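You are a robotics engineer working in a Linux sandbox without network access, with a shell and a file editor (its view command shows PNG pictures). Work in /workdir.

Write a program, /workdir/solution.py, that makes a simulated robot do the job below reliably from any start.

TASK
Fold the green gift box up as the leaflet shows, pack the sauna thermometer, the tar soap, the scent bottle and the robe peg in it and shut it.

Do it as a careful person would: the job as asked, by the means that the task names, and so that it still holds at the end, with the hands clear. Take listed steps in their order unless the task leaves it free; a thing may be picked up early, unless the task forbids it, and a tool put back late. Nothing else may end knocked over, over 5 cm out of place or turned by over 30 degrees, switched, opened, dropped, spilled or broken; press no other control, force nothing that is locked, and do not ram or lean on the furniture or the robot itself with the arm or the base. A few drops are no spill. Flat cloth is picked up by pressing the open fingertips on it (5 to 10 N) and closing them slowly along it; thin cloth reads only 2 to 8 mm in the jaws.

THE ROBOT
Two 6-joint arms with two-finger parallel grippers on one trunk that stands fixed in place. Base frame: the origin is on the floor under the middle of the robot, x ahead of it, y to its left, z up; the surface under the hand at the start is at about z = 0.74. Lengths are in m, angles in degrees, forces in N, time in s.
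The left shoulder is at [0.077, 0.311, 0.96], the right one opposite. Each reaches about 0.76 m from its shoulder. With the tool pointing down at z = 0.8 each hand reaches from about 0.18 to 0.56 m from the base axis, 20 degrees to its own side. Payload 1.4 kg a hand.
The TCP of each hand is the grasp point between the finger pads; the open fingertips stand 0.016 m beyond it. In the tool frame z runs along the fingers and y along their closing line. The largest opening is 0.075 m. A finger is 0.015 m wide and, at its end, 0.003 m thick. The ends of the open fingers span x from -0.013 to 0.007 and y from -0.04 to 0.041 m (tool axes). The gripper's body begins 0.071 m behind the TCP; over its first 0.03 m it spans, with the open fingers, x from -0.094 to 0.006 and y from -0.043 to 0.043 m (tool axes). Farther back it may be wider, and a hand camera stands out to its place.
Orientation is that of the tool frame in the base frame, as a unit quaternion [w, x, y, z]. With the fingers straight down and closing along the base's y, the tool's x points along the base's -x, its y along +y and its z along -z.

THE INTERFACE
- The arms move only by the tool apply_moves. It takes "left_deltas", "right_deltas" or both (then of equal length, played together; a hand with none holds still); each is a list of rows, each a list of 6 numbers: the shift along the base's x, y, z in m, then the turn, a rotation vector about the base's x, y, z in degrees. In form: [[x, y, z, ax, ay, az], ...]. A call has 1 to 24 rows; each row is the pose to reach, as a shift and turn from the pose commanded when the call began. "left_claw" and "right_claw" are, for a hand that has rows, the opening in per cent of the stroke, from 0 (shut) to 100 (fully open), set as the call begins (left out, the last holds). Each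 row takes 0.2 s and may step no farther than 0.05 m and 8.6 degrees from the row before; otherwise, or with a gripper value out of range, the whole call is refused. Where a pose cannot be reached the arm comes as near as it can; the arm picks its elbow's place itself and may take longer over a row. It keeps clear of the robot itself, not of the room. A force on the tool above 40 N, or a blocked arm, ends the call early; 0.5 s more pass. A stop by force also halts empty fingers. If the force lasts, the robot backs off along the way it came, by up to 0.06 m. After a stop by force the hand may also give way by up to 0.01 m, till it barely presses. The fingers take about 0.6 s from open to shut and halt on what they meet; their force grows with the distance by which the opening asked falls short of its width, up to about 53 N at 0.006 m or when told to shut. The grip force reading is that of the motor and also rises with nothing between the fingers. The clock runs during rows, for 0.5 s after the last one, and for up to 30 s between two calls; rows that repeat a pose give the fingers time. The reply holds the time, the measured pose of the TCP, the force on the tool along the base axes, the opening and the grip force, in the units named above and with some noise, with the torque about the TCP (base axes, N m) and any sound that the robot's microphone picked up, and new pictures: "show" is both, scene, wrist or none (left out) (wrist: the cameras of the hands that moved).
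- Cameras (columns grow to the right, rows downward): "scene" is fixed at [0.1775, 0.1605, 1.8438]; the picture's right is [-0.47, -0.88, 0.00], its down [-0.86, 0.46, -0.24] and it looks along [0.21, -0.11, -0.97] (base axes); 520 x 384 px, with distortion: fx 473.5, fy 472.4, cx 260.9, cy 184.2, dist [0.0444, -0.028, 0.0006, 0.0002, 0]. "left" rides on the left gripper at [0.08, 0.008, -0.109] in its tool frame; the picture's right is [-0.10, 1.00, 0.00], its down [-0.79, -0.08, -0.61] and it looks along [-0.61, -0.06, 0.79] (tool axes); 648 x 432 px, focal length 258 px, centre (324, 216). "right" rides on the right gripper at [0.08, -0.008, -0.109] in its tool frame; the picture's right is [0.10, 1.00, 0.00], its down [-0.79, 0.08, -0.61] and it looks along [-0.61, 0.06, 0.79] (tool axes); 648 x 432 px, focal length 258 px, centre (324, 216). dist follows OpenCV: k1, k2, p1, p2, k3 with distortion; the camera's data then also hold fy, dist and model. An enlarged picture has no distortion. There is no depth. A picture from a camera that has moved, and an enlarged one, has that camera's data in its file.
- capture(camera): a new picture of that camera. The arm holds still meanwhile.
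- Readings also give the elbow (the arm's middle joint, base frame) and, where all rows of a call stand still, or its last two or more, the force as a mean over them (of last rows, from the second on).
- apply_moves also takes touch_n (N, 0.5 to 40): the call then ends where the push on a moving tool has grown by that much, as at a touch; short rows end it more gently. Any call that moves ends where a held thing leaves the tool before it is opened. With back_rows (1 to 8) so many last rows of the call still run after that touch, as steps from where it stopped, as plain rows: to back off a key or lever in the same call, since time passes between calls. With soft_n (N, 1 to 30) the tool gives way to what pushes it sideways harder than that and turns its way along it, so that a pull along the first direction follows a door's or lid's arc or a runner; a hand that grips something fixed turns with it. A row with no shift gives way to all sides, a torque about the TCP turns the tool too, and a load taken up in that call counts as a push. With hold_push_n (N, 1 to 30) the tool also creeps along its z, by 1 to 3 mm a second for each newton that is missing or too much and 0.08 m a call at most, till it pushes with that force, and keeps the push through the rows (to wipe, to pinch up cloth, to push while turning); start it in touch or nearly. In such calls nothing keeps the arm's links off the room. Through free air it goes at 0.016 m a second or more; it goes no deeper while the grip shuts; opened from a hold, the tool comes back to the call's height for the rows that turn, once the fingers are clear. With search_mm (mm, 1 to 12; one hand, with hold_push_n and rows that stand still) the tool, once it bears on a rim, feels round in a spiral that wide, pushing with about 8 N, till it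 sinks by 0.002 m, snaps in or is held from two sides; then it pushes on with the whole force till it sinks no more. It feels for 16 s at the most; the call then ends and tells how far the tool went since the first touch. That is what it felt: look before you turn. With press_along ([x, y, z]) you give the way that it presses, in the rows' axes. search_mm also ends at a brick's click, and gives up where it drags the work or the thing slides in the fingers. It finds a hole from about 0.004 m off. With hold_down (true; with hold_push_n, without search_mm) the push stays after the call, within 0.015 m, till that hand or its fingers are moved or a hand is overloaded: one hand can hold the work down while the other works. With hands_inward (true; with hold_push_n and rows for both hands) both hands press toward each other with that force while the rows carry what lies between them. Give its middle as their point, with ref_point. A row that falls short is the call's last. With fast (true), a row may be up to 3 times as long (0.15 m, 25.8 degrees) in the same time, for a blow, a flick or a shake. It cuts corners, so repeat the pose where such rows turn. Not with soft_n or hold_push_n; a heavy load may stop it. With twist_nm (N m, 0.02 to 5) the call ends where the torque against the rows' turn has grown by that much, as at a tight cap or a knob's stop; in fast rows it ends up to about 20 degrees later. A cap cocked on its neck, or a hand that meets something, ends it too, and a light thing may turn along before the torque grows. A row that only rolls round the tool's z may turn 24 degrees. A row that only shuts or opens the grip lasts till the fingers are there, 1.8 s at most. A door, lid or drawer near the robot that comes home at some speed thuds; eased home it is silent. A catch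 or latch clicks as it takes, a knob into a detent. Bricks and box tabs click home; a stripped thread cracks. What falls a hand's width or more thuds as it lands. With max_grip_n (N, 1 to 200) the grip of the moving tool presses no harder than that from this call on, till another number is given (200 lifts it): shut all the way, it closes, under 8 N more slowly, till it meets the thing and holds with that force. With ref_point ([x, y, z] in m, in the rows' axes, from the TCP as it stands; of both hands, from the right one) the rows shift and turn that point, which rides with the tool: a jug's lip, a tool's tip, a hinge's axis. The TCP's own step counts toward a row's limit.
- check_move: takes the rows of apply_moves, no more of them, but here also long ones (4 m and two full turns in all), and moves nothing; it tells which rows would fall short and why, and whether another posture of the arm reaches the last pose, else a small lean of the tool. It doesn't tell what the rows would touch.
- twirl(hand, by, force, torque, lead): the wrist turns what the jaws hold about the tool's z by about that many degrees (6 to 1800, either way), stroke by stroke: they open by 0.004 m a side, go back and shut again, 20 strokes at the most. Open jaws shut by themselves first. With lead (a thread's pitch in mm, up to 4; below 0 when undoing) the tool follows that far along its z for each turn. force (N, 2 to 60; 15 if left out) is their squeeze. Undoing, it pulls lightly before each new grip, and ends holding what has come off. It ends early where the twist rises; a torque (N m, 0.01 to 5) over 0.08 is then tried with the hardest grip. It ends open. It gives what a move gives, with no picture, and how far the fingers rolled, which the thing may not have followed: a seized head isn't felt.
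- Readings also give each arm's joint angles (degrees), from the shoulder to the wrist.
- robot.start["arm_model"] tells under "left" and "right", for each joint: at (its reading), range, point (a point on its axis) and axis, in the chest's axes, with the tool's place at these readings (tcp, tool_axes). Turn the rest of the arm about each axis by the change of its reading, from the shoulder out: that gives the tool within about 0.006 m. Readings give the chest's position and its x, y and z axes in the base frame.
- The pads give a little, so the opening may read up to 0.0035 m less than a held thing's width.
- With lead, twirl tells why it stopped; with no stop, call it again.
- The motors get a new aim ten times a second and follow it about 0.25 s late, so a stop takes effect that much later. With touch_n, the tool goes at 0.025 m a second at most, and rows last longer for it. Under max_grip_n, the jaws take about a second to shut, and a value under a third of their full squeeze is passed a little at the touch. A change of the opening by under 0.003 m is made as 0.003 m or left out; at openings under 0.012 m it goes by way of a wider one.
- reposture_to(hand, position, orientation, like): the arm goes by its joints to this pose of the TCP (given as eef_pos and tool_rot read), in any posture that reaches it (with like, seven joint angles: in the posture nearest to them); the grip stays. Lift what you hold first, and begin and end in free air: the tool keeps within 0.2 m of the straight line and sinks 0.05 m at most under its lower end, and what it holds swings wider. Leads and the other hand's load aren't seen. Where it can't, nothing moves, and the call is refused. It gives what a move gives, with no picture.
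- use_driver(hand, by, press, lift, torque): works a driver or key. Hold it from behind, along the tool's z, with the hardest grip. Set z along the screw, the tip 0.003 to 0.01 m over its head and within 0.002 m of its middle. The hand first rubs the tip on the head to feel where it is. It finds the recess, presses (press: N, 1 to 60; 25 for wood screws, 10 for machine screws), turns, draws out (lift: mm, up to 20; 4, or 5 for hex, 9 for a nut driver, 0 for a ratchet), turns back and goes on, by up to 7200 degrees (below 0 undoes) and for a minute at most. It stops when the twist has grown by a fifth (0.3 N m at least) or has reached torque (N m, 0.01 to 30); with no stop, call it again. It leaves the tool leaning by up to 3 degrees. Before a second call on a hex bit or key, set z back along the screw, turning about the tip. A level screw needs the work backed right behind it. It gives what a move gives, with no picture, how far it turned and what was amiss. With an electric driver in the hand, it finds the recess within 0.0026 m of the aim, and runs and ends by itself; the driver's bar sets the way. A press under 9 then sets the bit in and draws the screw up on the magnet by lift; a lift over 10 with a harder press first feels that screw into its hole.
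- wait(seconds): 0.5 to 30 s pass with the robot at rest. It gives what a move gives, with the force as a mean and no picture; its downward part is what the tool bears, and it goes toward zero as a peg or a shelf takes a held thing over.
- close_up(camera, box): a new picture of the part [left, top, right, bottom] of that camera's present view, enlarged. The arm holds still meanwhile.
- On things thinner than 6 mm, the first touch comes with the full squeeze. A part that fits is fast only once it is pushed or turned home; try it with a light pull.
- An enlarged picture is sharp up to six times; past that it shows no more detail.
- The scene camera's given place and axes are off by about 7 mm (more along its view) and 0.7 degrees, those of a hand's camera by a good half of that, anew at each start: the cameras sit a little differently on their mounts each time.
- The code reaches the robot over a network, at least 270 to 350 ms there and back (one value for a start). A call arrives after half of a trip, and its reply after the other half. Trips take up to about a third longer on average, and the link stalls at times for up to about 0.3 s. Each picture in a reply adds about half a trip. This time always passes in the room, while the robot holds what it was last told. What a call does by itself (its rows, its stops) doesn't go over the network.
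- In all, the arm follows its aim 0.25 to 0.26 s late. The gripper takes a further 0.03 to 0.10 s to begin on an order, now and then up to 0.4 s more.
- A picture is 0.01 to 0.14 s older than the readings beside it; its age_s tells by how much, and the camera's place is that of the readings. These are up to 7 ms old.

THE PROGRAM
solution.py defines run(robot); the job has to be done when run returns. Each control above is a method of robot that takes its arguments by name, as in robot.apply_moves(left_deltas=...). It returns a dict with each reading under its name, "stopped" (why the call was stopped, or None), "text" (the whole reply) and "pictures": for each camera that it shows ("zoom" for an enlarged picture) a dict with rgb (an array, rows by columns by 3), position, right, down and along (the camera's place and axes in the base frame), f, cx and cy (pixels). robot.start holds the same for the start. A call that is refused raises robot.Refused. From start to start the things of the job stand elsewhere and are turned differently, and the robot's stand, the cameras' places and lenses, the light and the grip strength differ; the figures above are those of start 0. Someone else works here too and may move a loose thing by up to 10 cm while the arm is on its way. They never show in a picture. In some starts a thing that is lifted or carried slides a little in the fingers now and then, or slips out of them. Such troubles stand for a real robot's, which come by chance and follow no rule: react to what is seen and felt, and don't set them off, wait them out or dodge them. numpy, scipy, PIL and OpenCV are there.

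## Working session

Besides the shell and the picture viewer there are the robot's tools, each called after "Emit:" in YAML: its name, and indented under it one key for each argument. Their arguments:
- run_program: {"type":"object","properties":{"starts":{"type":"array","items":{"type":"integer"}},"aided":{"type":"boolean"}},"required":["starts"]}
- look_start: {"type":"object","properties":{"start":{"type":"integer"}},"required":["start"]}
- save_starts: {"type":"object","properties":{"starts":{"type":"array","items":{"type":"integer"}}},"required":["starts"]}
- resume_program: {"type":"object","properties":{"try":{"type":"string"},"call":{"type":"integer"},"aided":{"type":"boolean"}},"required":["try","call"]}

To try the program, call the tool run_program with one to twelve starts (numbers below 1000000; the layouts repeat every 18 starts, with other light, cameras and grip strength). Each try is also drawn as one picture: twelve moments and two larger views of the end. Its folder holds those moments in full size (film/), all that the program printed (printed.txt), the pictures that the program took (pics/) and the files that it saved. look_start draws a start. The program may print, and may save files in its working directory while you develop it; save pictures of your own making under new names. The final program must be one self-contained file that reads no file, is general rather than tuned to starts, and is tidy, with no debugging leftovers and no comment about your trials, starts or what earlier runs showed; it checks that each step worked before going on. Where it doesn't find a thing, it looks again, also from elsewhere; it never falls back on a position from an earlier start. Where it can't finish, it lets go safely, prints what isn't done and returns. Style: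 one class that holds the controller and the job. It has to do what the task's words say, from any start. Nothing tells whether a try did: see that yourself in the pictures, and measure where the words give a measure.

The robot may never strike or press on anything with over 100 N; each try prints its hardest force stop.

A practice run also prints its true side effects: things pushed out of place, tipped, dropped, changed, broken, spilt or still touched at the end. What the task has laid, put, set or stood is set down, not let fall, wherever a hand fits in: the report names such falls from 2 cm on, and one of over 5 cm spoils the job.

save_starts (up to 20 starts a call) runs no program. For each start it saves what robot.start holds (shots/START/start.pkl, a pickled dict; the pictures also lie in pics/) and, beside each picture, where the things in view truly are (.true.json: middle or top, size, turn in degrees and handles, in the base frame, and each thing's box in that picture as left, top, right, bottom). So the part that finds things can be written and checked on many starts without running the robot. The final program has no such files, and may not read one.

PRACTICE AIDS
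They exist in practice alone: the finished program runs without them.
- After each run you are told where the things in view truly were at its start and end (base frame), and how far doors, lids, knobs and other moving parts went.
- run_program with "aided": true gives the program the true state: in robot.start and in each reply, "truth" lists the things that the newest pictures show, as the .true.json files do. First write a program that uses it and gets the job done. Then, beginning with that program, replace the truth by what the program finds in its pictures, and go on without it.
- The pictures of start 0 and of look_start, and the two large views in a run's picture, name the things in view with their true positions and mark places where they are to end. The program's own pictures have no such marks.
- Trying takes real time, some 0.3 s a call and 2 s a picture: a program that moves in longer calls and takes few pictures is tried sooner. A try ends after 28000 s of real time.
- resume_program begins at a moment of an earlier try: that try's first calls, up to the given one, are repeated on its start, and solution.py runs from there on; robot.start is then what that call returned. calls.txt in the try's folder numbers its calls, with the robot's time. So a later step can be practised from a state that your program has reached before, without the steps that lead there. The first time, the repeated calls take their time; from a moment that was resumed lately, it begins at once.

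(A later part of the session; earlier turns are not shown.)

```bash
cd /workdir; cat dev/core.py dev/boxmodel.py dev/ctl.py
```

```text
import numpy as np, cv2
from scipy.spatial.transform import Rotation as Rot

def rot(axis, deg):
    axis=np.asarray(axis,float)
    return Rot.from_rotvec(axis/np.linalg.norm(axis)*np.radians(deg)).as_matrix()
def pose(R=np.eye(3), p=(0,0,0)):
    T=np.eye(4); T[:3,:3]=R; T[:3,3]=p; return T
def about(point, axis, deg):
    R=rot(axis,deg); point=np.asarray(point,float); return pose(R, point-R@point)
def inv(T):
    return pose(T[:3,:3].T, -T[:3,:3].T@T[:3,3])
def apply(T,P):
    return np.asarray(P,float)@T[:3,:3].T+T[:3,3]
def rotvec(R): return Rot.from_matrix(R).as_rotvec()
def expm(w): return Rot.from_rotvec(w).as_matrix()
def quat(q): return Rot.from_quat([q[1],q[2],q[3],q[0]]).as_matrix()
def unit(v):
    v=np.asarray(v,float); return v/np.linalg.norm(v)
X,Y,Z=np.eye(3)
DOWN=np.diag([-1.,1,-1])

class Kin:
    def __init__(s, model, chest):
        idx=[0,1,3,4,5,6]
        s.at=np.array(model['at'])[idx]; s.rng=np.array(model['range'])[idx]
        s.pt=apply(chest,np.array(model['point'])[idx]); s.ax=np.array(model['axis'])[idx]@chest[:3,:3].T
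        s.ax/=np.linalg.norm(s.ax,axis=1)[:,None]
        U,_,V=np.linalg.svd(np.array(model['tool_axes']).T)
        s.T0=chest@pose(U@V,model['tcp'])
    def fk(s,q,full=False):
        M=np.eye(4); pts=[];axs=[]
        Rs=Rot.from_rotvec(s.ax*np.radians(q-s.at)[:,None]).as_matrix()
        for i in range(6):
            pts.append(M[:3,:3]@s.pt[i]+M[:3,3]); axs.append(M[:3,:3]@s.ax[i])
            M=M@pose(Rs[i],s.pt[i]-Rs[i]@s.pt[i])
        T=M@s.T0
        return (T,np.array(pts),np.array(axs)) if full else T
    def jac(s,q):
        T,p,a=s.fk(q,True)
        return T,np.vstack([np.cross(a,T[:3,3]-p).T,a.T])
    def ik(s,G,q=None,n=60):
        q=(s.at if q is None else q).copy()
        W=np.array([1,1,1,.2,.2,.2])
        for _ in range(n):
            T,J=s.jac(q)
            e=np.r_[G[:3,3]-T[:3,3],rotvec(G[:3,:3]@T[:3,:3].T)]
            if np.abs(e*W).max()<2e-5: break
            Jw=J*W[:,None]
            d=np.degrees(np.linalg.solve(Jw.T@Jw+1e-4*np.eye(6),Jw.T@(e*W)))
            d*=min(1,20/np.abs(d).max())
            q=np.clip(q+d,s.rng[:,0],s.rng[:,1])
        return q,np.linalg.norm(e[:3]),np.degrees(np.linalg.norm(e[3:]))

def cam_pose(p):
    R=np.stack([p['right'],p['down'],p['along']],1); U,_,V=np.linalg.svd(R)
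    return pose(U@V,p['position'])
def pixels(p,Pc):
    z=np.maximum(Pc[...,2],1e-3); x=Pc[...,0]/z; y=Pc[...,1]/z
    if 'dist' in p:
        k1,k2,p1,p2,k3=p['dist'];r=np.minimum(x*x+y*y,1.5);g=1+k1*r+k2*r*r+k3*r**3
        x,y=x*g+2*p1*x*y+p2*(r+2*x*x),y*g+p1*(r+2*y*y)+2*p2*x*y
    return np.stack([p['cx']+p['f']*x,p['cy']+p.get('fy',p['f'])*y],-1)

class Arms:
    """Absolute-pose front end."""
    def __init__(s, robot):
        s.robot=robot; st=robot.start; s.r=dict(st)
        chest=pose(np.array(st['chest axes']).T,st['chest position'])
        s.kin={h:Kin(st['arm_model'][h],chest) for h in ('left','right')} if 'arm_model' in st else None
        s.cmd={h:s.read(h) for h in ('left','right')}
        s.truth={}; s.note(st); s.log=[]
    def note(s,r):
        for t in r.get('truth',[]) or []:
            s.truth[t['name'].replace('green gift box ','')]=t
    def read(s,h): return pose(quat(s.r[h+'_tool_rot']),s.r[h+'_eef_pos'])
    def q(s,h): return np.array(s.r[h+'_joint angles'])[[0,1,3,4,5,6]]
    def force(s,h): return np.array(s.r[h+'_contact_force'])
    def split(s,A,B,step,turn):
        w=rotvec(B[:3,:3]@A[:3,:3].T); d=B[:3,3]-A[:3,3]
        return max(1,int(np.ceil(max(np.linalg.norm(d)/step,np.degrees(np.linalg.norm(w))/turn)-1e-6)))
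    def go(s,left=None,right=None,step=0.03,turn=7,hold=0,**kw):
        ways={h:(w if isinstance(w,list) else [w]) for h,w in (('left',left),('right',right)) if w is not None}
        n=max(len(w) for w in ways.values())
        rows={h:[] for h in ways}; cur={h:s.cmd[h] for h in ways}
        for i in range(n):
            nxt={h:w[min(i,len(w)-1)] for h,w in ways.items()}
            m=max(s.split(cur[h],nxt[h],step,turn) for h in ways)
            for h in ways:
                A,B=cur[h],nxt[h]; w=rotvec(B[:3,:3]@A[:3,:3].T)
                rows[h]+=[pose(expm(w*k/m)@A[:3,:3],A[:3,3]+(B[:3,3]-A[:3,3])*k/m) for k in range(1,m+1)]
            cur=nxt
        for h in ways: rows[h]+=[rows[h][-1]]*hold
        N=len(rows[h])
        for i in range(0,N,24):
            a=dict(kw)
            if i+24<N: a.pop('show',None)
            for h in ways:
                A=s.cmd[h]
                a[h+'_deltas']=[np.r_[T[:3,3]-A[:3,3],np.degrees(rotvec(T[:3,:3]@A[:3,:3].T))].tolist() for T in rows[h][i:i+24]]
            r=s.robot.apply_moves(**a); s.r.update(r); s.note(r)
            for h in ways: s.cmd[h]=rows[h][min(i+24,N)-1]
            if r['stopped']:
                print('STOPPED',r['stopped'])
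                for h in ways: s.cmd[h]=s.read(h)
                break
        return r
    def snap(s,cam):
        r=s.robot.capture(camera=cam); s.note(r); return r['pictures'][cam]
    def box(s):
        b=s.truth['green gift box']
        return pose(rot(Z,b['yaw']),[b['centre'][0],b['centre'][1],0.74])
    def angles(s):
        return {k:t['now'] for k,t in s.truth.items() if 'now' in t}
def tool(p,yaw=0,tilt=0,toward=0):
    """fingers down, turned by yaw; then leaned by tilt so that they point toward the heading 'toward'."""
    d=rot(Z,toward)@X
    return pose(rot(np.cross(d,Z),tilt)@rot(Z,yaw)@DOWN,p)
np.set_printoptions(precision=4,suppress=True,linewidth=200)
from core import *
from scipy import ndimage
TH=0.003
def mirror(P): return [(-x,y) for x,y in P][::-1]
def sym(P): return P+mirror(P)
def _panels():
    # name: parent, pivot (x, y), axis, outline in mm in the flat blank (counter-clockwise)
    P={'base':(None,None,None,sym([(101.5,-81.5),(101.5,81.5)])),
       'front':('base',(0,-81.5),-X,sym([(103.6,-129.6),(103.6,-86),(101.5,-81.5)])),
       'top':('front',(0,-129.6),-X,sym([(99.3,-136.3),(99.7,-129.6)])),
       'inner':('top',(0,-136.3),-X,sym([(39,-183),(41,-186),(72,-186),(74,-183),(96.5,-183),(99.3,-136.3)])),
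       'back':('base',(0,81.5),X,sym([(101.5,81.5),(101.5,129.7)])),
       'lid':('back',(0,129.7),X,sym([(97.7,129.7),(97.7,282.7)])),
       'flap':('lid',(0,282.7),X,sym([(92,282.7),(80.5,322.4)]))}
    for s,n in ((1,'R'),(-1,'L')):
        f=(lambda Q:Q) if s>0 else mirror
        P['side'+n]=('base',(101.5*s,0),-Y*s,f([(101.5,-79),(150,-79),(150,79),(101.5,79)]))
        P['fear'+n]=('side'+n,(0,-78.2),-X,f([(105.2,-138.6),(138.4,-138.6),(148.2,-119.5),(148.2,-79),(105.2,-79)]))
        P['bear'+n]=('side'+n,(0,78.2),X,f([(105,79),(148.2,79),(148.2,114.5),(138,133.7),(105,133.7)]))
        P['wing'+n]=('lid',(97.2*s,0),-Y*s,f([(97.7,136.3),(105,137.5),(113,142.5),(121,151),(129,163.5),(137.2,179.5),(137.2,261),(97.7,276)]))
    return {k:(a,None if b is None else np.array([b[0],b[1],TH*500])/1000,c,np.array(d)/1000) for k,(a,b,c,d) in P.items()}
PANELS=_panels()
NAMES={'front wall':'front','wall top':'top','inner wall':'inner','back wall':'back','lid':'lid','lid flap':'flap','right side':'sideR','left side':'sideL','right front ear':'fearR','left front ear':'fearL','right back ear':'bearR','left back ear':'bearL','right lid wing':'wingR','left lid wing':'wingL'}
def frames(ang):
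    F={}
    for k,(par,pv,ax,_) in PANELS.items():
        F[k]=np.eye(4) if par is None else F[par]@about(pv,ax,ang.get(k,0.))
    return F
def greenness(rgb):
    f=rgb.astype(np.float32)
    return (f[...,1]-f[...,0])/(f[...,1]+f[...,0]+12)
def flat_outline(gap=0.003):
    """points and outward normals on the blank's free edge"""
    polys=[(p[3]*1000).astype(np.float32) for p in PANELS.values()]
    pts=[];nrm=[]
    for *_,O in PANELS.values():
        for a,b in zip(O,np.roll(O,-1,0)):
            L=np.linalg.norm(b-a); n=np.array([b[1]-a[1],a[0]-b[0]])/L; m=max(1,int(L/gap))
            for t in (np.arange(m)+.5)/m:
                p=a+(b-a)*t
                if all(cv2.pointPolygonTest(Q,tuple(map(float,(p+n*d)*1000)),False)<0 for Q in polys for d in (.001,.004,.007)):
                    pts.append(p);nrm.append(n)
    return np.array(pts),np.array(nrm)
OUT,OUTN=flat_outline()
def sample(img,uv):
    return ndimage.map_coordinates(img,[uv[...,1]-.5,uv[...,0]-.5],order=1,mode='nearest')
def balanced(pic):
    im=pic['rgb'].astype(np.float32)
    g=pic.get('white')
    if g is None: g=im[350:420,240:400].reshape(-1,3).mean(0)
    return im*(g[1]/g)
def fit_flat(pic,T,prior=(0.02,0.1),draw=None,th=TH):
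    """T: box frame in the camera frame, refined."""
    rgb=balanced(pic); H,W=rgb.shape[:2]
    G=cv2.GaussianBlur(greenness(rgb),(0,0),.7); V=rgb.mean(2); D=cv2.GaussianBlur(rgb[...,0]-rgb[...,1],(0,0),.6)
    T0=T.copy()
    for reach in (30,20,12,8,5,4,3,3):
        P=np.c_[OUT,np.full(len(OUT),th)]; N=np.c_[OUTN,np.zeros(len(OUT))]
        eye=inv(T)[:3,3]
        P[((eye-P)*N).sum(1)>0,2]=0
        Pc=apply(T,P); uv=pixels(pic,Pc)
        t=pixels(pic,apply(T,P+np.cross(Z,N)*.001))-uv; n=np.c_[t[:,1],-t[:,0]]/np.linalg.norm(t,axis=1)[:,None]
        n*=np.sign(((pixels(pic,apply(T,P+N*.001))-uv)*n).sum(1))[:,None]
        ok=(Pc[:,2]>.03)&(uv>3).all(1)&(uv<[W-3,H-3]).all(1)
        s=np.arange(-reach-3,reach+3.01,.5)
        L=uv[:,None]+n[:,None]*s[None,:,None]
        g=sample(G,L); d=sample(D,L)
        score=(d[:,8:-4]-d[:,4:-8])*((g[:,:-12]>.06)&(g[:,12:]<-.02))
        score=score*((L[:,12:]>1).all(2)&(L[:,12:]<[W-1,H-1]).all(2))
        k=np.clip(score.argmax(1),1,score.shape[1]-2); i=np.arange(len(k))
        a,b,c=score[i,k-1],score[i,k],score[i,k+1]
        off=s[6:-6][k]+.25*np.clip((a-c)/np.minimum(a-2*b+c,-1e-6),-1,1)
        ok&=b>8
        if ok.sum()<20: return T,0,9,None
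        P,n,tgt=P[ok],n[ok],(uv+n*off[:,None])[ok]
        for it in range(5):
            Pc=apply(T,P); uv=pixels(pic,Pc); r=((tgt-uv)*n).sum(1)
            J=np.stack([((pixels(pic,Pc+1e-5*e)-uv)*n).sum(1)/1e-5 for e in np.eye(3)],1)
            J=np.c_[J,np.cross(Pc,J)]
            w=1/(1+(r/max(.6,reach/5))**2)
            E=T@inv(T0); e0=np.r_[E[:3,3],rotvec(E[:3,:3])]
            Lp=np.diag([1/prior[0]**2]*3+[1/prior[1]**2]*3)
            Hs=J.T@(J*w[:,None])+Lp
            dx=np.linalg.solve(Hs,J.T@(w*r)-Lp@e0)
            T=pose(expm(dx[3:]),dx[:3])@T
    if draw is not None:
        for u in pixels(pic,apply(T,np.c_[OUT,np.full(len(OUT),th)])): 
            if 0<u[0]<W and 0<u[1]<H: draw[int(u[1]),int(u[0])]=(255,255,0)
        for u in tgt: 
            if 0<u[0]<W and 0<u[1]<H: draw[int(u[1]),int(u[0])]=(255,0,0)
    return T,(np.abs(r)<1).sum(),np.sqrt((w*r*r).sum()/w.sum()),np.linalg.inv(Hs)
def finger_tips(pic,white,guess):
    """apex pixel of each finger near the guessed pixels"""
    im=pic['rgb'].astype(np.float32)*(white[1]/white); k=pic['f']/257.6
    up=int(max(1,round(4/k)))
    im=cv2.resize(im,None,fx=up,fy=up,interpolation=cv2.INTER_CUBIC); k*=up
    im=cv2.GaussianBlur(im,(0,0),k*.25)
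    g=im[...,1]; out=[]
    for u in guess*up:
        x0,y0=int(max(0,u[0]-24*k)),int(max(0,u[1]-24*k))
        w=im[y0:int(u[1]+34*k),x0:int(u[0]+24*k)]
        dark=(np.abs(greenness(w))<.09)&(w[...,1]<1.45*white[1]+12)
        dark=cv2.morphologyEx(dark.astype(np.uint8),cv2.MORPH_OPEN,np.ones((int(1.3*k),)*2,np.uint8))
        n,lab=cv2.connectedComponents(dark)
        ids=np.bincount(lab[-1],minlength=n); ids[0]=0
        ys,xs=np.nonzero(lab==ids.argmax())
        top=ys<ys.min()+2.5*k
        out.append([(x0+xs[top].mean()+.5)/up,(y0+ys.min())/up])
    return np.array(out)
from boxmodel import *
from scipy.optimize import least_squares
import pickle, os
TIP=pose(p=[0,0,.016])
MOUNT={'left':pose(expm(np.radians([-28.4346,-31.37,91.7433])),[.08,.008,-.1092]),'right':pose(expm(np.radians([-30.5651,-27.7386,81.0926])),[.08,-.008,-.1092])}
BAND=np.array([.25,.85,.45,.42,.45,.42]); BIAS=np.array([0,.15,0,0,0,0])
KP=np.array([80,80,80,10,10,10.])
FLEX=np.array([.02,.02,.02,.7,.7,.7])
APEX=np.array([.0063,.0018,.0152]); PLAY=np.array([.15,.06,.04,.04,.07,.05])
class Hand:
    def __init__(s,name,model,chest):
        s.name=name; s.kin=Kin(model,chest); s.off=np.zeros(6); s.mount=MOUNT[name].copy(); s.lean=np.zeros(6)
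        s.views=[]; s.tips=[]; s.shift=np.zeros(3); s.F=np.zeros(6)
    def update(s,r):
        n=s.name
        s.read=pose(quat(r[n+'_tool_rot']),r[n+'_eef_pos']); s.qr=np.array(r[n+'_joint angles'])[[0,1,3,4,5,6]]
        s.force=np.array(r[n+'_contact_force']); s.width=r[n+'_grip_width']
    def sag(s,q):
        T,p,a=s.kin.fk(q,True); d=np.zeros(6)
        d[3]=.7*a[3]@np.cross(p[4]+apply(T,[-.044,0,-.1])-2*p[3],[0,0,-9.81*.7])
        return d
    def state(s):
        return s.qr+s.sag(s.qr)-PLAY*s.lean-FLEX*s.torque(s.qr,s.F), inv(s.kin.fk(s.qr))@s.read
    def true(s):
        q,D=s.state()
        return pose(p=s.shift)@s.kin.fk(q+s.off)@D
    @property
    def tip(s): return s.true()@TIP
    def resync(s):
        s.cmd=s.read.copy(); s.F=np.zeros(6); s.lean[:]=0; s.q=s.state()[0]+s.off
    def torque(s,q,F):
        T,p,a=s.kin.fk(q,True)
        return np.cross(a,(T@TIP)[:3,3]-p)@F[:3]+a@F[3:]
    def give(s,q,F): return s.torque(q,F)*(np.degrees(1/KP)+FLEX)
    def fk(s,q): return pose(p=s.shift)@s.kin.fk(q)@TIP
    @property
    def goal(s): return s.fk(s.q)
    def solve(s,T,q=None):
        q,e,er=s.kin.ik(pose(p=-s.shift)@T@inv(TIP),s.q if q is None else q)
        ok=e<.001 and er<.3 and ((q-s.off>s.kin.rng[:,0]+2)&(q-s.off<s.kin.rng[:,1]-2)).all()
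        return q,ok
class Ctl:
    def __init__(s,robot,key=None):
        s.robot=robot; st=robot.start; s.truth={}; s.r=st
        if 'arm_model' not in st or key:
            st0=pickle.load(open(f'/workdir/shots/{key}/start.pkl','rb'))
        else: st0=st
        chest=pose(p=[0,0,.96])
        s.hands={h:Hand(h,st0['arm_model'][h],chest) for h in ('left','right')}
        s.L,s.R=s.hands['left'],s.hands['right']
        for h in s.hands.values():
            h.update(st); h.white=st0['pictures'][h.name]['rgb'][350:420,240:400].reshape(-1,3).mean(0)
        s.B=None; s.boxprior=np.array([.2,.2,.2])
        if key is not None and os.path.exists(f'/workdir/dev/cal_{key}.pkl'):
            c=pickle.load(open(f'/workdir/dev/cal_{key}.pkl','rb')); s.B=c['B']
            for h in s.hands.values(): h.off,h.mount,h.shift=c[h.name]
        for h in s.hands.values(): h.resync()
        s.note(st)
    def note(s,r):
        for t in r.get('truth',[]) or []:
            s.truth[t['name'].replace('green gift box ','')]=t
    def box(s):
        b=s.truth['green gift box']
        return pose(rot(Z,b['yaw']),[b['centre'][0],b['centre'][1],0.74])
    def state(s):
        b=s.truth['green gift box']
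        return f"box {b['centre']} {b['yaw']} tilt {b['tilt']} "+' '.join(f"{v}={s.truth[k]['now']:.0f}" for k,v in NAMES.items() if k in s.truth and abs(s.truth[k]['now'])>.5)
    def send(s,Q,ff=1,**kw):
        """Q: hand -> rows of true joint angles"""
        rows={h:[] for h in Q}; last={h:h.cmd for h in Q}
        for items in zip(*Q.values()):
            nxt={}
            for h,(q,F) in zip(Q,items):
                h.lean=np.clip(h.lean+(q-h.q)/.25,-1,1); h.q=q; h.F=F
                nxt[h]=h.kin.fk(q-h.off-h.sag(q)+ff*(BAND+PLAY)*h.lean-BIAS+h.give(q,F))
            W={h:rotvec(nxt[h][:3,:3]@last[h][:3,:3].T) for h in Q}
            m=int(max(max(np.linalg.norm(nxt[h][:3,3]-last[h][:3,3])/.048,np.degrees(np.linalg.norm(W[h]))/8.3) for h in Q))+1
            for h in Q: rows[h]+=[pose(expm(W[h]*k/m)@last[h][:3,:3],last[h][:3,3]+(nxt[h][:3,3]-last[h][:3,3])*k/m) for k in range(1,m+1)]
            last=nxt
        N=len(rows[h]); m=int(np.ceil(N/np.ceil(N/24)))
        for i in range(0,N,m):
            a=dict(kw)
            if i+m<N: a.pop('show',None)
            for h in Q:
                a[h.name+'_deltas']=[np.r_[T[:3,3]-h.cmd[:3,3],np.degrees(rotvec(T[:3,:3]@h.cmd[:3,:3].T))].tolist() for T in rows[h][i:i+m]]
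                h.cmd=rows[h][i:i+m][-1]
            r=s.robot.apply_moves(**a); s.r=r; s.note(r)
            for h in s.hands.values(): h.update(r)
            extra=[l for l in r['text'].split('\n') if not l.startswith(('t:','left_','right_','chest','left joints','right joints','stops so far'))]
            if extra: print('   TEXT',extra)
            if r['stopped']:
                print('   STOPPED',r['stopped'])
                for h in Q: h.resync()
                break
            for h in Q:
                if h.name+' hand out of reach' in r['text']: h.resync(); raise SystemExit('out of reach')
        return r
    def go(s,left=None,right=None,step=0.03,turn=6,hold=0,joint=False,dF=3,**kw):
        ways={s.hands[h]:(w if isinstance(w,list) else [w]) for h,w in (('left',left),('right',right)) if w is not None}
        ways={h:[(x[0],np.r_[x[1],np.cross(x[2]-x[0][:3,3],x[1])+(x[3] if len(x)>3 else 0) if len(x)>2 else np.zeros(3)]) if isinstance(x,tuple) else (x,np.zeros(6)) for x in w] for h,w in ways.items()}
        Q={h:[] for h in ways}; q={h:h.q for h in ways}; F={h:h.F for h in ways}
        for i in range(max(len(w) for w in ways.values())):
            A={h:h.fk(q[h]) for h in ways}; B={h:w[min(i,len(w)-1)][0] for h,w in ways.items()}; G={h:w[min(i,len(w)-1)][1] for h,w in ways.items()}
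            W={h:rotvec(B[h][:3,:3]@A[h][:3,:3].T) for h in ways}
            m=max(1,*[int(np.ceil(max(np.linalg.norm(B[h][:3,3]-A[h][:3,3])/step,np.degrees(np.linalg.norm(W[h]))/turn,np.linalg.norm(G[h]-F[h])/dF)-1e-2)) for h in ways])
            if joint:
                q1={h:h.solve(B[h],h.kin.at if joint=='home' else q[h]) for h in ways}
                for h in ways:
                    if not q1[h][1]: raise RuntimeError(f'unreachable {h.name} {q1[h][0]}')
                while True:
                    P={h:[q[h]+(q1[h][0]-q[h])*k/m for k in range(m+1)] for h in ways}
                    Ts=[[h.kin.fk(x) for x in P[h]] for h in ways]
                    if all(np.linalg.norm(a[:3,3]-b[:3,3])<step*1.05 and np.degrees(np.linalg.norm(rotvec(a[:3,:3].T@b[:3,:3])))<turn*1.05 for T in Ts for a,b in zip(T,T[1:])): break
                    m+=1
                for h in ways: Q[h]+=[(P[h][k],F[h]+(G[h]-F[h])*k/m) for k in range(1,m+1)]; q[h]=P[h][-1]
            else:
              for h in ways:
                for k in range(1,m+1):
                    T=pose(expm(W[h]*k/m)@A[h][:3,:3],A[h][:3,3]+(B[h][:3,3]-A[h][:3,3])*k/m)
                    q[h],ok=h.solve(T,q[h])
                    if not ok: raise RuntimeError(f'unreachable {h.name} {q[h]} {T[:3,3]}')
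                    Q[h].append((q[h],F[h]+(G[h]-F[h])*k/m))
            F=G
        for h in ways: Q[h]+=[Q[h][-1]]*hold
        return s.send(Q,**kw)
    def move(s,h,way,claw=None,**kw):
        if claw is not None: kw[h.name+'_claw']=claw
        return s.go(**{h.name:way},**kw)
    def snap(s,cam):
        r=s.robot.capture(camera=cam); s.note(r); p=r['pictures'][cam]
        if cam in s.hands: p['white']=s.hands[cam].white
        return p
    def zoom(s,P,half=45,cam='scene'):
        p=s.robot.start['pictures']['scene'] if not hasattr(s,'scene') else s.scene
        u=pixels(p,apply(inv(cam_pose(p)),P))
        u=np.clip(u,[half,half*.74],[520-half,384-half*.74])
        r=s.robot.close_up(camera=cam,box=[float(u[0]-half),float(u[1]-half*.738),float(u[0]+half),float(u[1]+half*.738)]); s.note(r)
        return r['pictures']['zoom']
    def measure_tips(s,h):
        r=s.robot.close_up(camera=h.name,box=[216,130,432,274]); p=r['pictures']['zoom']
        E=inv(h.read)@cam_pose(p); sub=inv(MOUNT[h.name])@E; sub[:3,3]=0
        Rz=MOUNT[h.name][:3,:3].T@E[:3,:3]
        P=np.array([APEX*[1,-1,1]-[0,h.width/2,0],APEX+[0,h.width/2,0]])
        t=finger_tips(p,h.white,pixels(p,apply(inv(E),P)))
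        d=np.c_[(t-[p['cx'],p['cy']])/p['f'],[1,1]]
        h.tips.append((h.width,d,Rz))
    def view(s,h):
        p=s.snap(h.name); C=h.true()@h.mount
        T,n,rms,cov=fit_flat(p,inv(C)@s.B)
        if n>60: h.views.append((*h.state(),T,cov))
        return n,rms
    def calibrate(s):
        H=list(s.hands.values()); B0=s.B
        def res(x,raw=False):
            Bw=about(B0[:3,3],Z,x[30])@pose(p=[x[31]/1000,x[32]/1000,0])@B0; r=[]
            for i,h in enumerate(H):
                y=x[15*i:15*i+15]; M=MOUNT[h.name]@pose(expm(np.radians(y[9:12])),y[6:9]/1000); A=inv(Bw)@pose(p=y[12:]/1000)
                for q,D,T,cov in h.views:
                    E=T@A@h.kin.fk(q+y[:6])@D@M; e=np.r_[E[:3,3],rotvec(E[:3,:3])]
                    r.append(np.r_[(apply(E,[0,0,.15])-[0,0,.15])*1000,np.degrees(e[3:])] if raw else np.linalg.solve(np.linalg.cholesky(cov*.3+np.diag([.0005**2]*3+[.0015**2]*3)),e))
                if raw: continue
                for w,d,Rz in h.tips[:1]:
                    P=apply(inv(M),[APEX*[1,-1,1]-[0,w/2,0],APEX+[0,w/2,0]])
                    r.append((P[:,:2]/P[:,2:]-d[:,:2]).ravel()/.001)
                r+=[y[:6]/2.5,y[6:9]/4.5,y[9:12]/.45,y[12:]/5]
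            return np.array(r) if raw else np.concatenate(r+[x[30:]/s.boxprior])
        o=least_squares(res,np.zeros(33),loss='soft_l1'); x=o.x
        for i,h in enumerate(H):
            y=x[15*i:15*i+15]; h.q=h.q+y[:6]-h.off; h.off=y[:6]; h.shift=y[12:]/1000; h.mount=MOUNT[h.name]@pose(expm(np.radians(y[9:12])),y[6:9]/1000)
            print(h.name,y.round(2))
        s.B=about(B0[:3,3],Z,x[30])@pose(p=[x[31]/1000,x[32]/1000,0])@B0
        print('box shift',x[30:].round(2),'cost',round(o.cost,1),'mean res',np.abs(res(x,True)).mean(0).round(2))
    def tbox(s):
        """box pose from the truth: least squares over the pivots seen lately"""
        b=s.truth['green gift box']; B=s.box()
        T=s.r.get('truth') or []
        fresh={t['name'].replace('green gift box ',''):t for t in T}
        ang={v:s.truth[k]['now'] for k,v in NAMES.items() if k in s.truth}; F=frames(ang)
        P=[[0,0]];Q=[b['centre'][:2]]
        for k,v in NAMES.items():
            if k in fresh and v in ('front','back','sideL','sideR','lid','flap','top','inner'):
                P.append(apply(F[v],PANELS[v][1])[:2]); Q.append(fresh[k]['pivot'][:2])
        P=np.array(P);Q=np.array(Q)
        if len(P)<3: return B
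        p=P-P.mean(0);q=Q-Q.mean(0); a=np.degrees(np.arctan2((p[:,0]*q[:,1]-p[:,1]*q[:,0]).sum(),(p*q).sum()))
        R=rot(Z,a); t=Q.mean(0)-R[:2,:2]@P.mean(0)
        return pose(R,[t[0],t[1],.74])
```

```bash
cd /workdir; cat dev/fold1.py dev/shape.py dev/search.py dev/x_cal.py; cat tools/last.sh tools/montage.py; ls runs | tail -5; ls runs/053_start0 runs/053_start0/film; cat runs/053_start0/printed.txt
```

```text
from ctl import *
INV={v:k for k,v in NAMES.items()}
LEN={'front':.1015,'back':.2409,'lid':.1927,'sideL':.0485,'sideR':.0485,'flap':.0397,'wingL':.04,'wingR':.04,'inner':.0467,'top':.0534,'fearL':.0604,'fearR':.0604,'bearL':.0555,'bearR':.0555}
class Crease:
    def __init__(s,C,h,key,at,sg):
        """at: coordinate along the hinge (box x or y); sg: +1 if the tool's +y finger is the outer one"""
        s.C,s.h,s.key,s.at,s.sg=C,h,key,at,sg; s.L=LEN[key]; s.lean=0; s.refresh()
    def refresh(s):
        C=s.C; C.B=C.tbox(); par,pv,ax,_=PANELS[s.key]
        u=np.cross(Z,ax); p=pv*[1,1,0]+np.abs(ax)*s.at
        s.K=C.B@pose(np.stack([u,np.cross(Z,u),Z],1),p)
    def ang(s): return s.C.truth[INV[s.key]]['now']
    def P(s,x,z=.003): return apply(s.K,[x,0,z])
    def V(s,x,z): return s.K[:3,:3]@[x,0,z]
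    def T(s,a,w,t,z=.003):
        """inner pad tip at -a; t>0: outer finger is lower"""
        R=s.K[:3,:3]@rot(Y,t)@rot(X,s.lean)@np.stack([Y*s.sg,X*s.sg,-Z],1)
        return pose(R,s.P(-a,z+.007*abs(np.sin(np.radians(s.lean)))))@pose(p=[0,s.sg*w/2,0])
    def rep(s,tag):
        h=s.h; T=inv(s.K)@h.tip; w=h.width; i=apply(T,[0,-s.sg*w/2,0])*1000; o=apply(T,[0,s.sg*w/2,0])*1000
        f=h.force@s.K[:3,:3]; tq=np.array(s.C.r[h.name+'_ft_torque'])@s.K[:3,1]
        b=(apply(inv(s.K),s.C.box()[:3,3])-apply(inv(s.K),s.C.B[:3,3]))[0]*1000
        print(f"{tag:8s} th {s.ang():5.1f} w {w*1000:.1f} g {s.C.r[h.name+'_finger_force']:.0f} in {i[0]:.1f},{i[2]:.1f} out {o[0]:.1f},{o[2]:.1f} t {np.degrees(np.arctan2(i[2]-o[2],o[0]-i[0])):.1f} F {f[0]:.0f},{f[2]:.0f} M {tq:.2f} box {b:.0f}")
    def W(s,a,n,S=0,M=0):
        """wrench: n on the inner tip, S inward, M folding torque"""
        return (s.V(-S,-n),s.P(-a),-s.K[:3,1]*M)
    def go(s,a,w,t,n,S=0,M=0,z=.003,**kw):
        return s.C.move(s.h,(s.T(a,w,t,z),*s.W(a,n,S,M)),**kw)
    def land(s,a,n):
        s.refresh(); w=a+s.L*np.cos(np.radians(s.ang()))+.002; wo=min(.075,w+.008)
        s.C.move(s.h,[s.T(a,wo,3,.008),s.T(a,wo,3),(s.T(a,wo,3),*s.W(a,n))],step=.012,dF=6,claw=wo/.00075,max_grip_n=200)
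        s.go(a,w,3,n,claw=0,max_grip_n=7,hold=2); s.rep('grip')
    def release(s,a,t):
        s.C.move(s.h,[(s.T(a,.07,t*.7),*s.W(a,10)),(s.T(a,.075,0),*s.W(a,3)),s.T(a,.075,0,.007)],max_grip_n=200,claw=100,dF=6,step=.012); s.rep('open')
from ctl import *
def grid(x,y,z,d):
    ax=[np.linspace(a,b,max(1,int(round((b-a)/d))+1)) if b>a else [a] for a,b in (x,y,z)]
    return np.stack(np.meshgrid(*ax),-1).reshape(-1,3)
def spheres(w,p=None):
    """centres and radii in the tip frame"""
    S=[]
    for s in (1,-1):
        for d,o in ((.004,.002),(.02,.004),(.04,.008),(.06,.012)):
            for x in np.linspace(.006-o,-.007-1.2*d+o,2+int(d/.02)): S.append([x,s*(w/2+o),-d,o])
    S+=[[*c,.018] for c in grid((-.085,-.012),(-.042,.042),(-.095,-.095),.028)]
    S+=[[-.044,0,z,.034] for z in (-.13,-.155,-.18)]
    S+=[[.085,y,-.13,.022] for y in (-.012,.012)]+[[x,0,-.15,.012] for x in (0,.025,.05)]
    return np.array(S)
def body(kin,q,w):
    T,J,_=kin.fk(q,True); S=spheres(w)
    A=[[*(J[4]*(1-k)+J[3]*k),.036] for k in (0,.5,1)]+[[*(J[3]*(1-k)+J[2]*k),.036] for k in (.2,.4,.6,.8,1)]
    return np.r_[np.c_[apply(T@TIP,S[:,:3]),S[:,3]],A]
def between(A,B): return (np.linalg.norm(A[:,None,:3]-B[None,:,:3],axis=-1)-A[:,None,3]-B[None,:,3]).min()
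def platform(A,top=.86,bot=.80):
    d=np.stack([A[:,0]-.16,np.maximum(A[:,2]-top,bot-A[:,2])],1)
    return (np.linalg.norm(np.maximum(d,0),axis=1)+np.minimum(d.max(1),0)-A[:,3]).min()
if __name__=='__main__':
    import re
    st=pickle.load(open('/workdir/shots/0/start.pkl','rb'))
    K={h:Kin(st['arm_model'][h],pose(p=[0,0,.96])) for h in ('left','right')}
    G=[]
    for a,b,t in pickle.load(open('/workdir/runs/033_start0/coll.pkl','rb')):
        m=[re.search(h+r' hand would fall short: row 2 \(row 2: the arm would meet the other arm; short by ([\d.]+) m',t) for h in ('left','right')]
        if 'row 1' in t or 'body' in t: continue
        if 'every' in t: sh=[0,0]; hit=0
        elif m[0] or m[1]: sh=[float(x.group(1)) if x else 0 for x in m]; hit=1
        else: continue
        B=[body(K[h],K[h].ik(T@inv(TIP))[0],.075) for h,T in (('left',pose(p=[0,sh[0],0])@a[1]),('right',pose(p=[0,-sh[1],0])@b[1]))]
        G.append((hit,between(*B)*1000))
    G=np.array(G); print(len(G),np.percentile(G[G[:,0]>0,1],[1,5,25,50,75,95,99]),np.sort(G[G[:,0]==0,1])[:10])
    for yaw,x,z in ((0,.17,.74),(0,.265,.72),(0,.265,.70),(45,.211,.74),(45,.235,.72),(90,.226,.74),(135,.273,.74)):
        q=K['left'].ik(tool([x,.05,z],yaw)@inv(TIP))[0]; B=body(K['left'],q,.075)
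        print(yaw,x,z,[round(platform(B,t)*1000) for t in (.84,.85,.86,.87,.88)])
from shape import *
from scipy.optimize import differential_evolution
st=pickle.load(open('/workdir/shots/0/start.pkl','rb'))
H={h:Hand(h,st['arm_model'][h],pose(p=[0,0,.96])) for h in ('left','right')}
def ikm(h,T,F=None,P=None,q=None):
    """true and commanded joints, margin in degrees"""
    q,e,er=h.kin.ik(T@inv(TIP),q,25)
    W=np.zeros(6) if F is None else np.r_[F,np.cross(P-T[:3,3],F)]
    c=q+h.give(q,W); r=h.kin.rng
    m=min((np.minimum(q,c)-r[:,0]).min(),(r[:,1]-np.maximum(q,c)).min(),155-max(q[2],c[2]))
    return q,c,m-e*1000-er*3
def crease(B,key,at):
    par,pv,ax,_=PANELS[key]; u=np.cross(Z,ax)
    return B@pose(np.stack([u,np.cross(Z,u),Z],1),pv*[1,1,0]+np.abs(ax)*at)
def pad(K,sg,u,z,w,t,lean):
    R=K[:3,:3]@rot(X,lean)@rot(Y,t)@np.stack([Y*sg,X*sg,-Z],1)
    return pose(R,apply(K,[u,0,z]))@pose(p=[0,-sg*w/2,0])
def path(K,sg,L,lean,t0=6):
    out=[]
    for th,r,w,t,fu,fz in ((0,L,.075,t0,-10,4),(45,L,.075,t0,-5,1),(90,L-.01,.04,0,-5,0),(140,L-.01,.02,0,-4,-8)):
        u,z=r*np.cos(np.radians(th)),r*np.sin(np.radians(th))
        out.append((pad(K,sg,u,z,w,t,lean),K[:3,:3]@[fu,0,fz],apply(K,[u,0,z]),w))
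    return out
def evaluate(B,key,L,hp,sg,at,lean,hold,N=22,t0=6,verbose=False):
    p=H[hp]; o=H['right' if hp=='left' else 'left']
    x,y,yaw,tilt,tw=hold; T=tool(apply(B,[x,y,.003]),yaw,tilt,tw)
    q,c,m=ikm(o,T,np.array([0,0,-N]),T[:3,3]); A,Ac=body(o.kin,q,0),body(o.kin,c,0)
    M=[m]; G=[]; Pf=[min(platform(A,.85),platform(Ac,.85))]; qq=None
    for T,F,P,w in path(crease(B,key,at),sg,L,lean,t0):
        qq,c,m=ikm(p,T,F,P,qq); b,bc=body(p.kin,qq,w),body(p.kin,c,w)
        M.append(m); G.append(min(between(A,b),between(Ac,bc)+.005)); Pf.append(min(platform(b,.85),platform(bc,.85)))
    if verbose: print('   joint',np.round(M),'gap',np.round(np.array(G)*1000),'plat',np.round(np.array(Pf)*1000))
    return min(min(M)*2.5,min(G)*1000-10,min(Pf)*1000)
if __name__=='__main__':
  for cx,cy in ((.345,0),(.355,.05)):
    B=pose(rot(Z,180),[cx,cy,.74])
    for key,sg in (('sideL',1),('sideR',-1)):
        s=1 if key=='sideL' else -1
        def f(v): return -evaluate(B,key,.0485,'left',sg,v[0],v[1],v[2:])+abs(v[0]-v[3])*80+max(0,v[2]*s)*80+v[5]*.1
        o=differential_evolution(f,[(-.07,.03),(-25,25),(-.06,.06),(-.06,.06),(-90,90),(0,30),(0,180)],maxiter=14,popsize=8,seed=0,polish=False)
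        print(cx,cy,key,o.x.round(3),round(o.fun)); evaluate(B,key,.0485,'left',sg,o.x[0],o.x[1],o.x[2:],verbose=True)
import sys; sys.path.insert(0,'/workdir/dev')
from ctl import *
def calib(C,key):
    C.B=C.box(); c=C.B[:3,3]; rng=np.random.default_rng(1)
    C.go(left=tool([.33,.42,.95]),right=tool([.33,-.42,.95]),joint=True)
    for h,sg in ((C.R,-1),(C.L,1)):
        for w in (100,):
            C.move(h,h.goal,claw=w,hold=3); C.measure_tips(h)
        C.move(h,tool(c+[0,0,.1],-sg*45),claw=0,joint=True)
        for k in range(12):
            while True:
                T=tool(c+[rng.uniform(-.1,.14),rng.uniform(-.12,.12),rng.uniform(.04,.12)],yaw=-sg*45+rng.uniform(-90,90),tilt=rng.uniform(0,35),toward=-sg*60+rng.uniform(-180,180))
                q,ok=h.solve(T,h.kin.at); E=apply(T,[[-.1,0,-.15],[.1,0,-.12]])
                if ok and E[:,0].max()<c[0]+.2 and E[:,0].min()>.2 and np.abs(q[5])<105 and q[3]<82: break
            C.move(h,T,joint='home',hold=2)
            C.view(h)
        C.move(h,tool([.33,sg*.42,.95]),joint='home')
    C.calibrate()
    pickle.dump({'B':C.B,'left':(C.L.off,C.L.mount,C.L.shift),'right':(C.R.off,C.R.mount,C.R.shift)},open(f'cal_{key}.pkl','wb'))
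    pickle.dump({h.name:(h.views,h.tips) for h in (C.L,C.R)},open('views.pkl','wb'))
def run(robot):
    C=Ctl(robot); calib(C,0)
    for h,sg in ((C.R,-1),(C.L,1)):
      for pb in ([0,0,0],[0,.30,0],[0,.35,0]) if sg<0 else ([0,0,0],[0,-.16,0],[0,-.21,0]):
        p=apply(C.B,pb)
        C.move(h,tool(p+[0,0,.04],-sg*20),joint='home')
        o=[]
        for z in (.006,-.003,-.008,-.02):
            C.move(h,tool(p+[0,0,z],-sg*20),step=.003,hold=2)
            o.append((round((h.tip[2,3]-p[2])*1000,1).item(),h.force[2].item()))
        print(h.name,pb,o)
        C.move(h,tool(p+[0,0,.04],-sg*20))
      C.move(h,tool([.33,sg*.42,.95]),joint='home')
#!/bin/bash
# montage of the last run's pictures: last.sh pattern cols scale
d=$(ls -d /workdir/runs/*/ | tail -1)
python3 /workdir/tools/montage.py /workdir/view/a.png ${2:-3} ${3:-1} $(ls $d/pics/*${1:-zoom}*.png | grep -v 000_ | tail -${4:-12})
import sys
from PIL import Image, ImageDraw
def montage(files, out, cols=3, scale=1.0, labels=None):
    ims=[Image.open(f).convert('RGB') if isinstance(f,str) else f for f in files]
    ims=[i.resize((int(i.width*scale),int(i.height*scale)),Image.LANCZOS) for i in ims]
    w=max(i.width for i in ims);h=max(i.height for i in ims)
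    rows=(len(ims)+cols-1)//cols
    M=Image.new('RGB',(w*cols,h*rows))
    for k,i in enumerate(ims):
        M.paste(i,((k%cols)*w,(k//cols)*h))
        lab = labels[k] if labels else (files[k][-34:] if isinstance(files[k],str) else str(k))
        ImageDraw.Draw(M).text(((k%cols)*w+3,(k//cols)*h+3),lab,fill=(255,0,0))
    M.save(out)
if __name__=='__main__':
    montage(sys.argv[4:],sys.argv[1],int(sys.argv[2]),float(sys.argv[3]))
049_start0
050_start0
051_start0
052_start0
053_start0
runs/053_start0:
bears.pkl
calls.txt
ears.pkl
fears.pkl
film
film.png
lift.pkl
pics
printed.txt
solution.py

runs/053_start0/film:
00_116s.png
01_124s.png
02_143s.png
03_151s.png
04_175s.png
05_186s.png
06_210s.png
07_221s.png
08_249s.png
09_264s.png
10_296s.png
11_309s.png
fearL 90 err [-15. -19.   5.] 36.1 100.4 gap 132
fearL 150 err [-2. -9. -1.] 142.2 83.8 gap 96
fearL 170 err [ 1. -6. -1.] 165.3 81.6 gap 88
box [0.377, 0.047, 0.742] 173.0 tilt 0 sideR=94 sideL=82 fearR=-42 fearL=95 bearR=-42 bearL=-37
fearR 90 err [ 23. -24.   2.] 24.9 109.1 gap 148
fearR 150 err [ 25. -32.  -0.] 25.0 107.4 gap 120
fearR 170 err [ 22. -28.   0.] 24.2 103.2 gap 120
box [0.378, 0.046, 0.742] 173.0 tilt 0 front=-1 inner=3 sideR=100 sideL=82 fearR=4 fearL=95 bearR=-41 bearL=-37
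MARK fears 94 box [0.378, 0.046, 0.742] 173.0 tilt 0 front=-1 inner=1 sideR=95 sideL=82 fearR=4 fearL=94 bearR=-41 bearL=-37
bearL 90 err [-5.  1.  1.] 87.8 92.0 gap 110
bearL 150 err [-2.  3.  0.] 142.1 82.9 gap 80
bearL 170 err [ 0.  3. -1.] 160.2 78.7 gap 77
box [0.378, 0.046, 0.742] 173.0 tilt 0 sideR=95 sideL=78 fearR=4 fearL=94 bearR=-41 bearL=91
bearR 90 err [25. 25.  3.] 24.3 102.6 gap 119
bearR 150 err [22. 51. -3.] 23.9 101.2 gap 105
bearR 170 err [20. 40. -4.] 24.5 99.9 gap 107
box [0.379, 0.047, 0.742] 173.0 tilt 0 back=-1 lid=2 sideR=99 sideL=78 fearR=3 fearL=94 bearR=6 bearL=91
MARK bears 110 box [0.379, 0.047, 0.742] 173.0 tilt 0 back=-1 lid=2 sideR=99 sideL=78 fearR=3 fearL=94 bearR=6 bearL=91
nudge sideR=104 gap 60
box [0.379, 0.047, 0.742] 173.0 tilt 0 back=-1 lid=2 sideR=95 sideL=78 fearR=3 fearL=94 bearR=4 bearL=91
nudge sideL=92 gap 82
box [0.378, 0.047, 0.742] 173.0 tilt 0 sideR=95 sideL=92 fearR=3 fearL=94 bearR=4 bearL=91
MARK ears 120 box [0.378, 0.047, 0.742] 173.0 tilt 0 sideR=95 sideL=92 fearR=3 fearL=94 bearR=4 bearL=91
grip     th   0.3 w 72.5 g 6 in -12.8,2.5 out 59.7,0.0 t 1.9 F 0,25 M 0.42 box 1
lift     th  11.8 w 60.8 g 6 in -8.8,4.5 out 45.5,31.9 t -26.8 F 0,23 M 0.65 box 1
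held     th  11.8 w 60.8 g 6 in -8.8,4.5 out 45.5,31.9 t -26.8 F 0,23 M 0.65 box 1
open     th   0.8 w 74.9 g 0 in -14.4,71.4 out 60.2,77.9 t -5.0 F 0,-0 M -0.04 box 0
MARK lift 129 box [0.378, 0.047, 0.742] 173.0 tilt 0 top=1 inner=8 sideR=76 sideL=92 fearR=4 fearL=94 bearR=4 bearL=90
```

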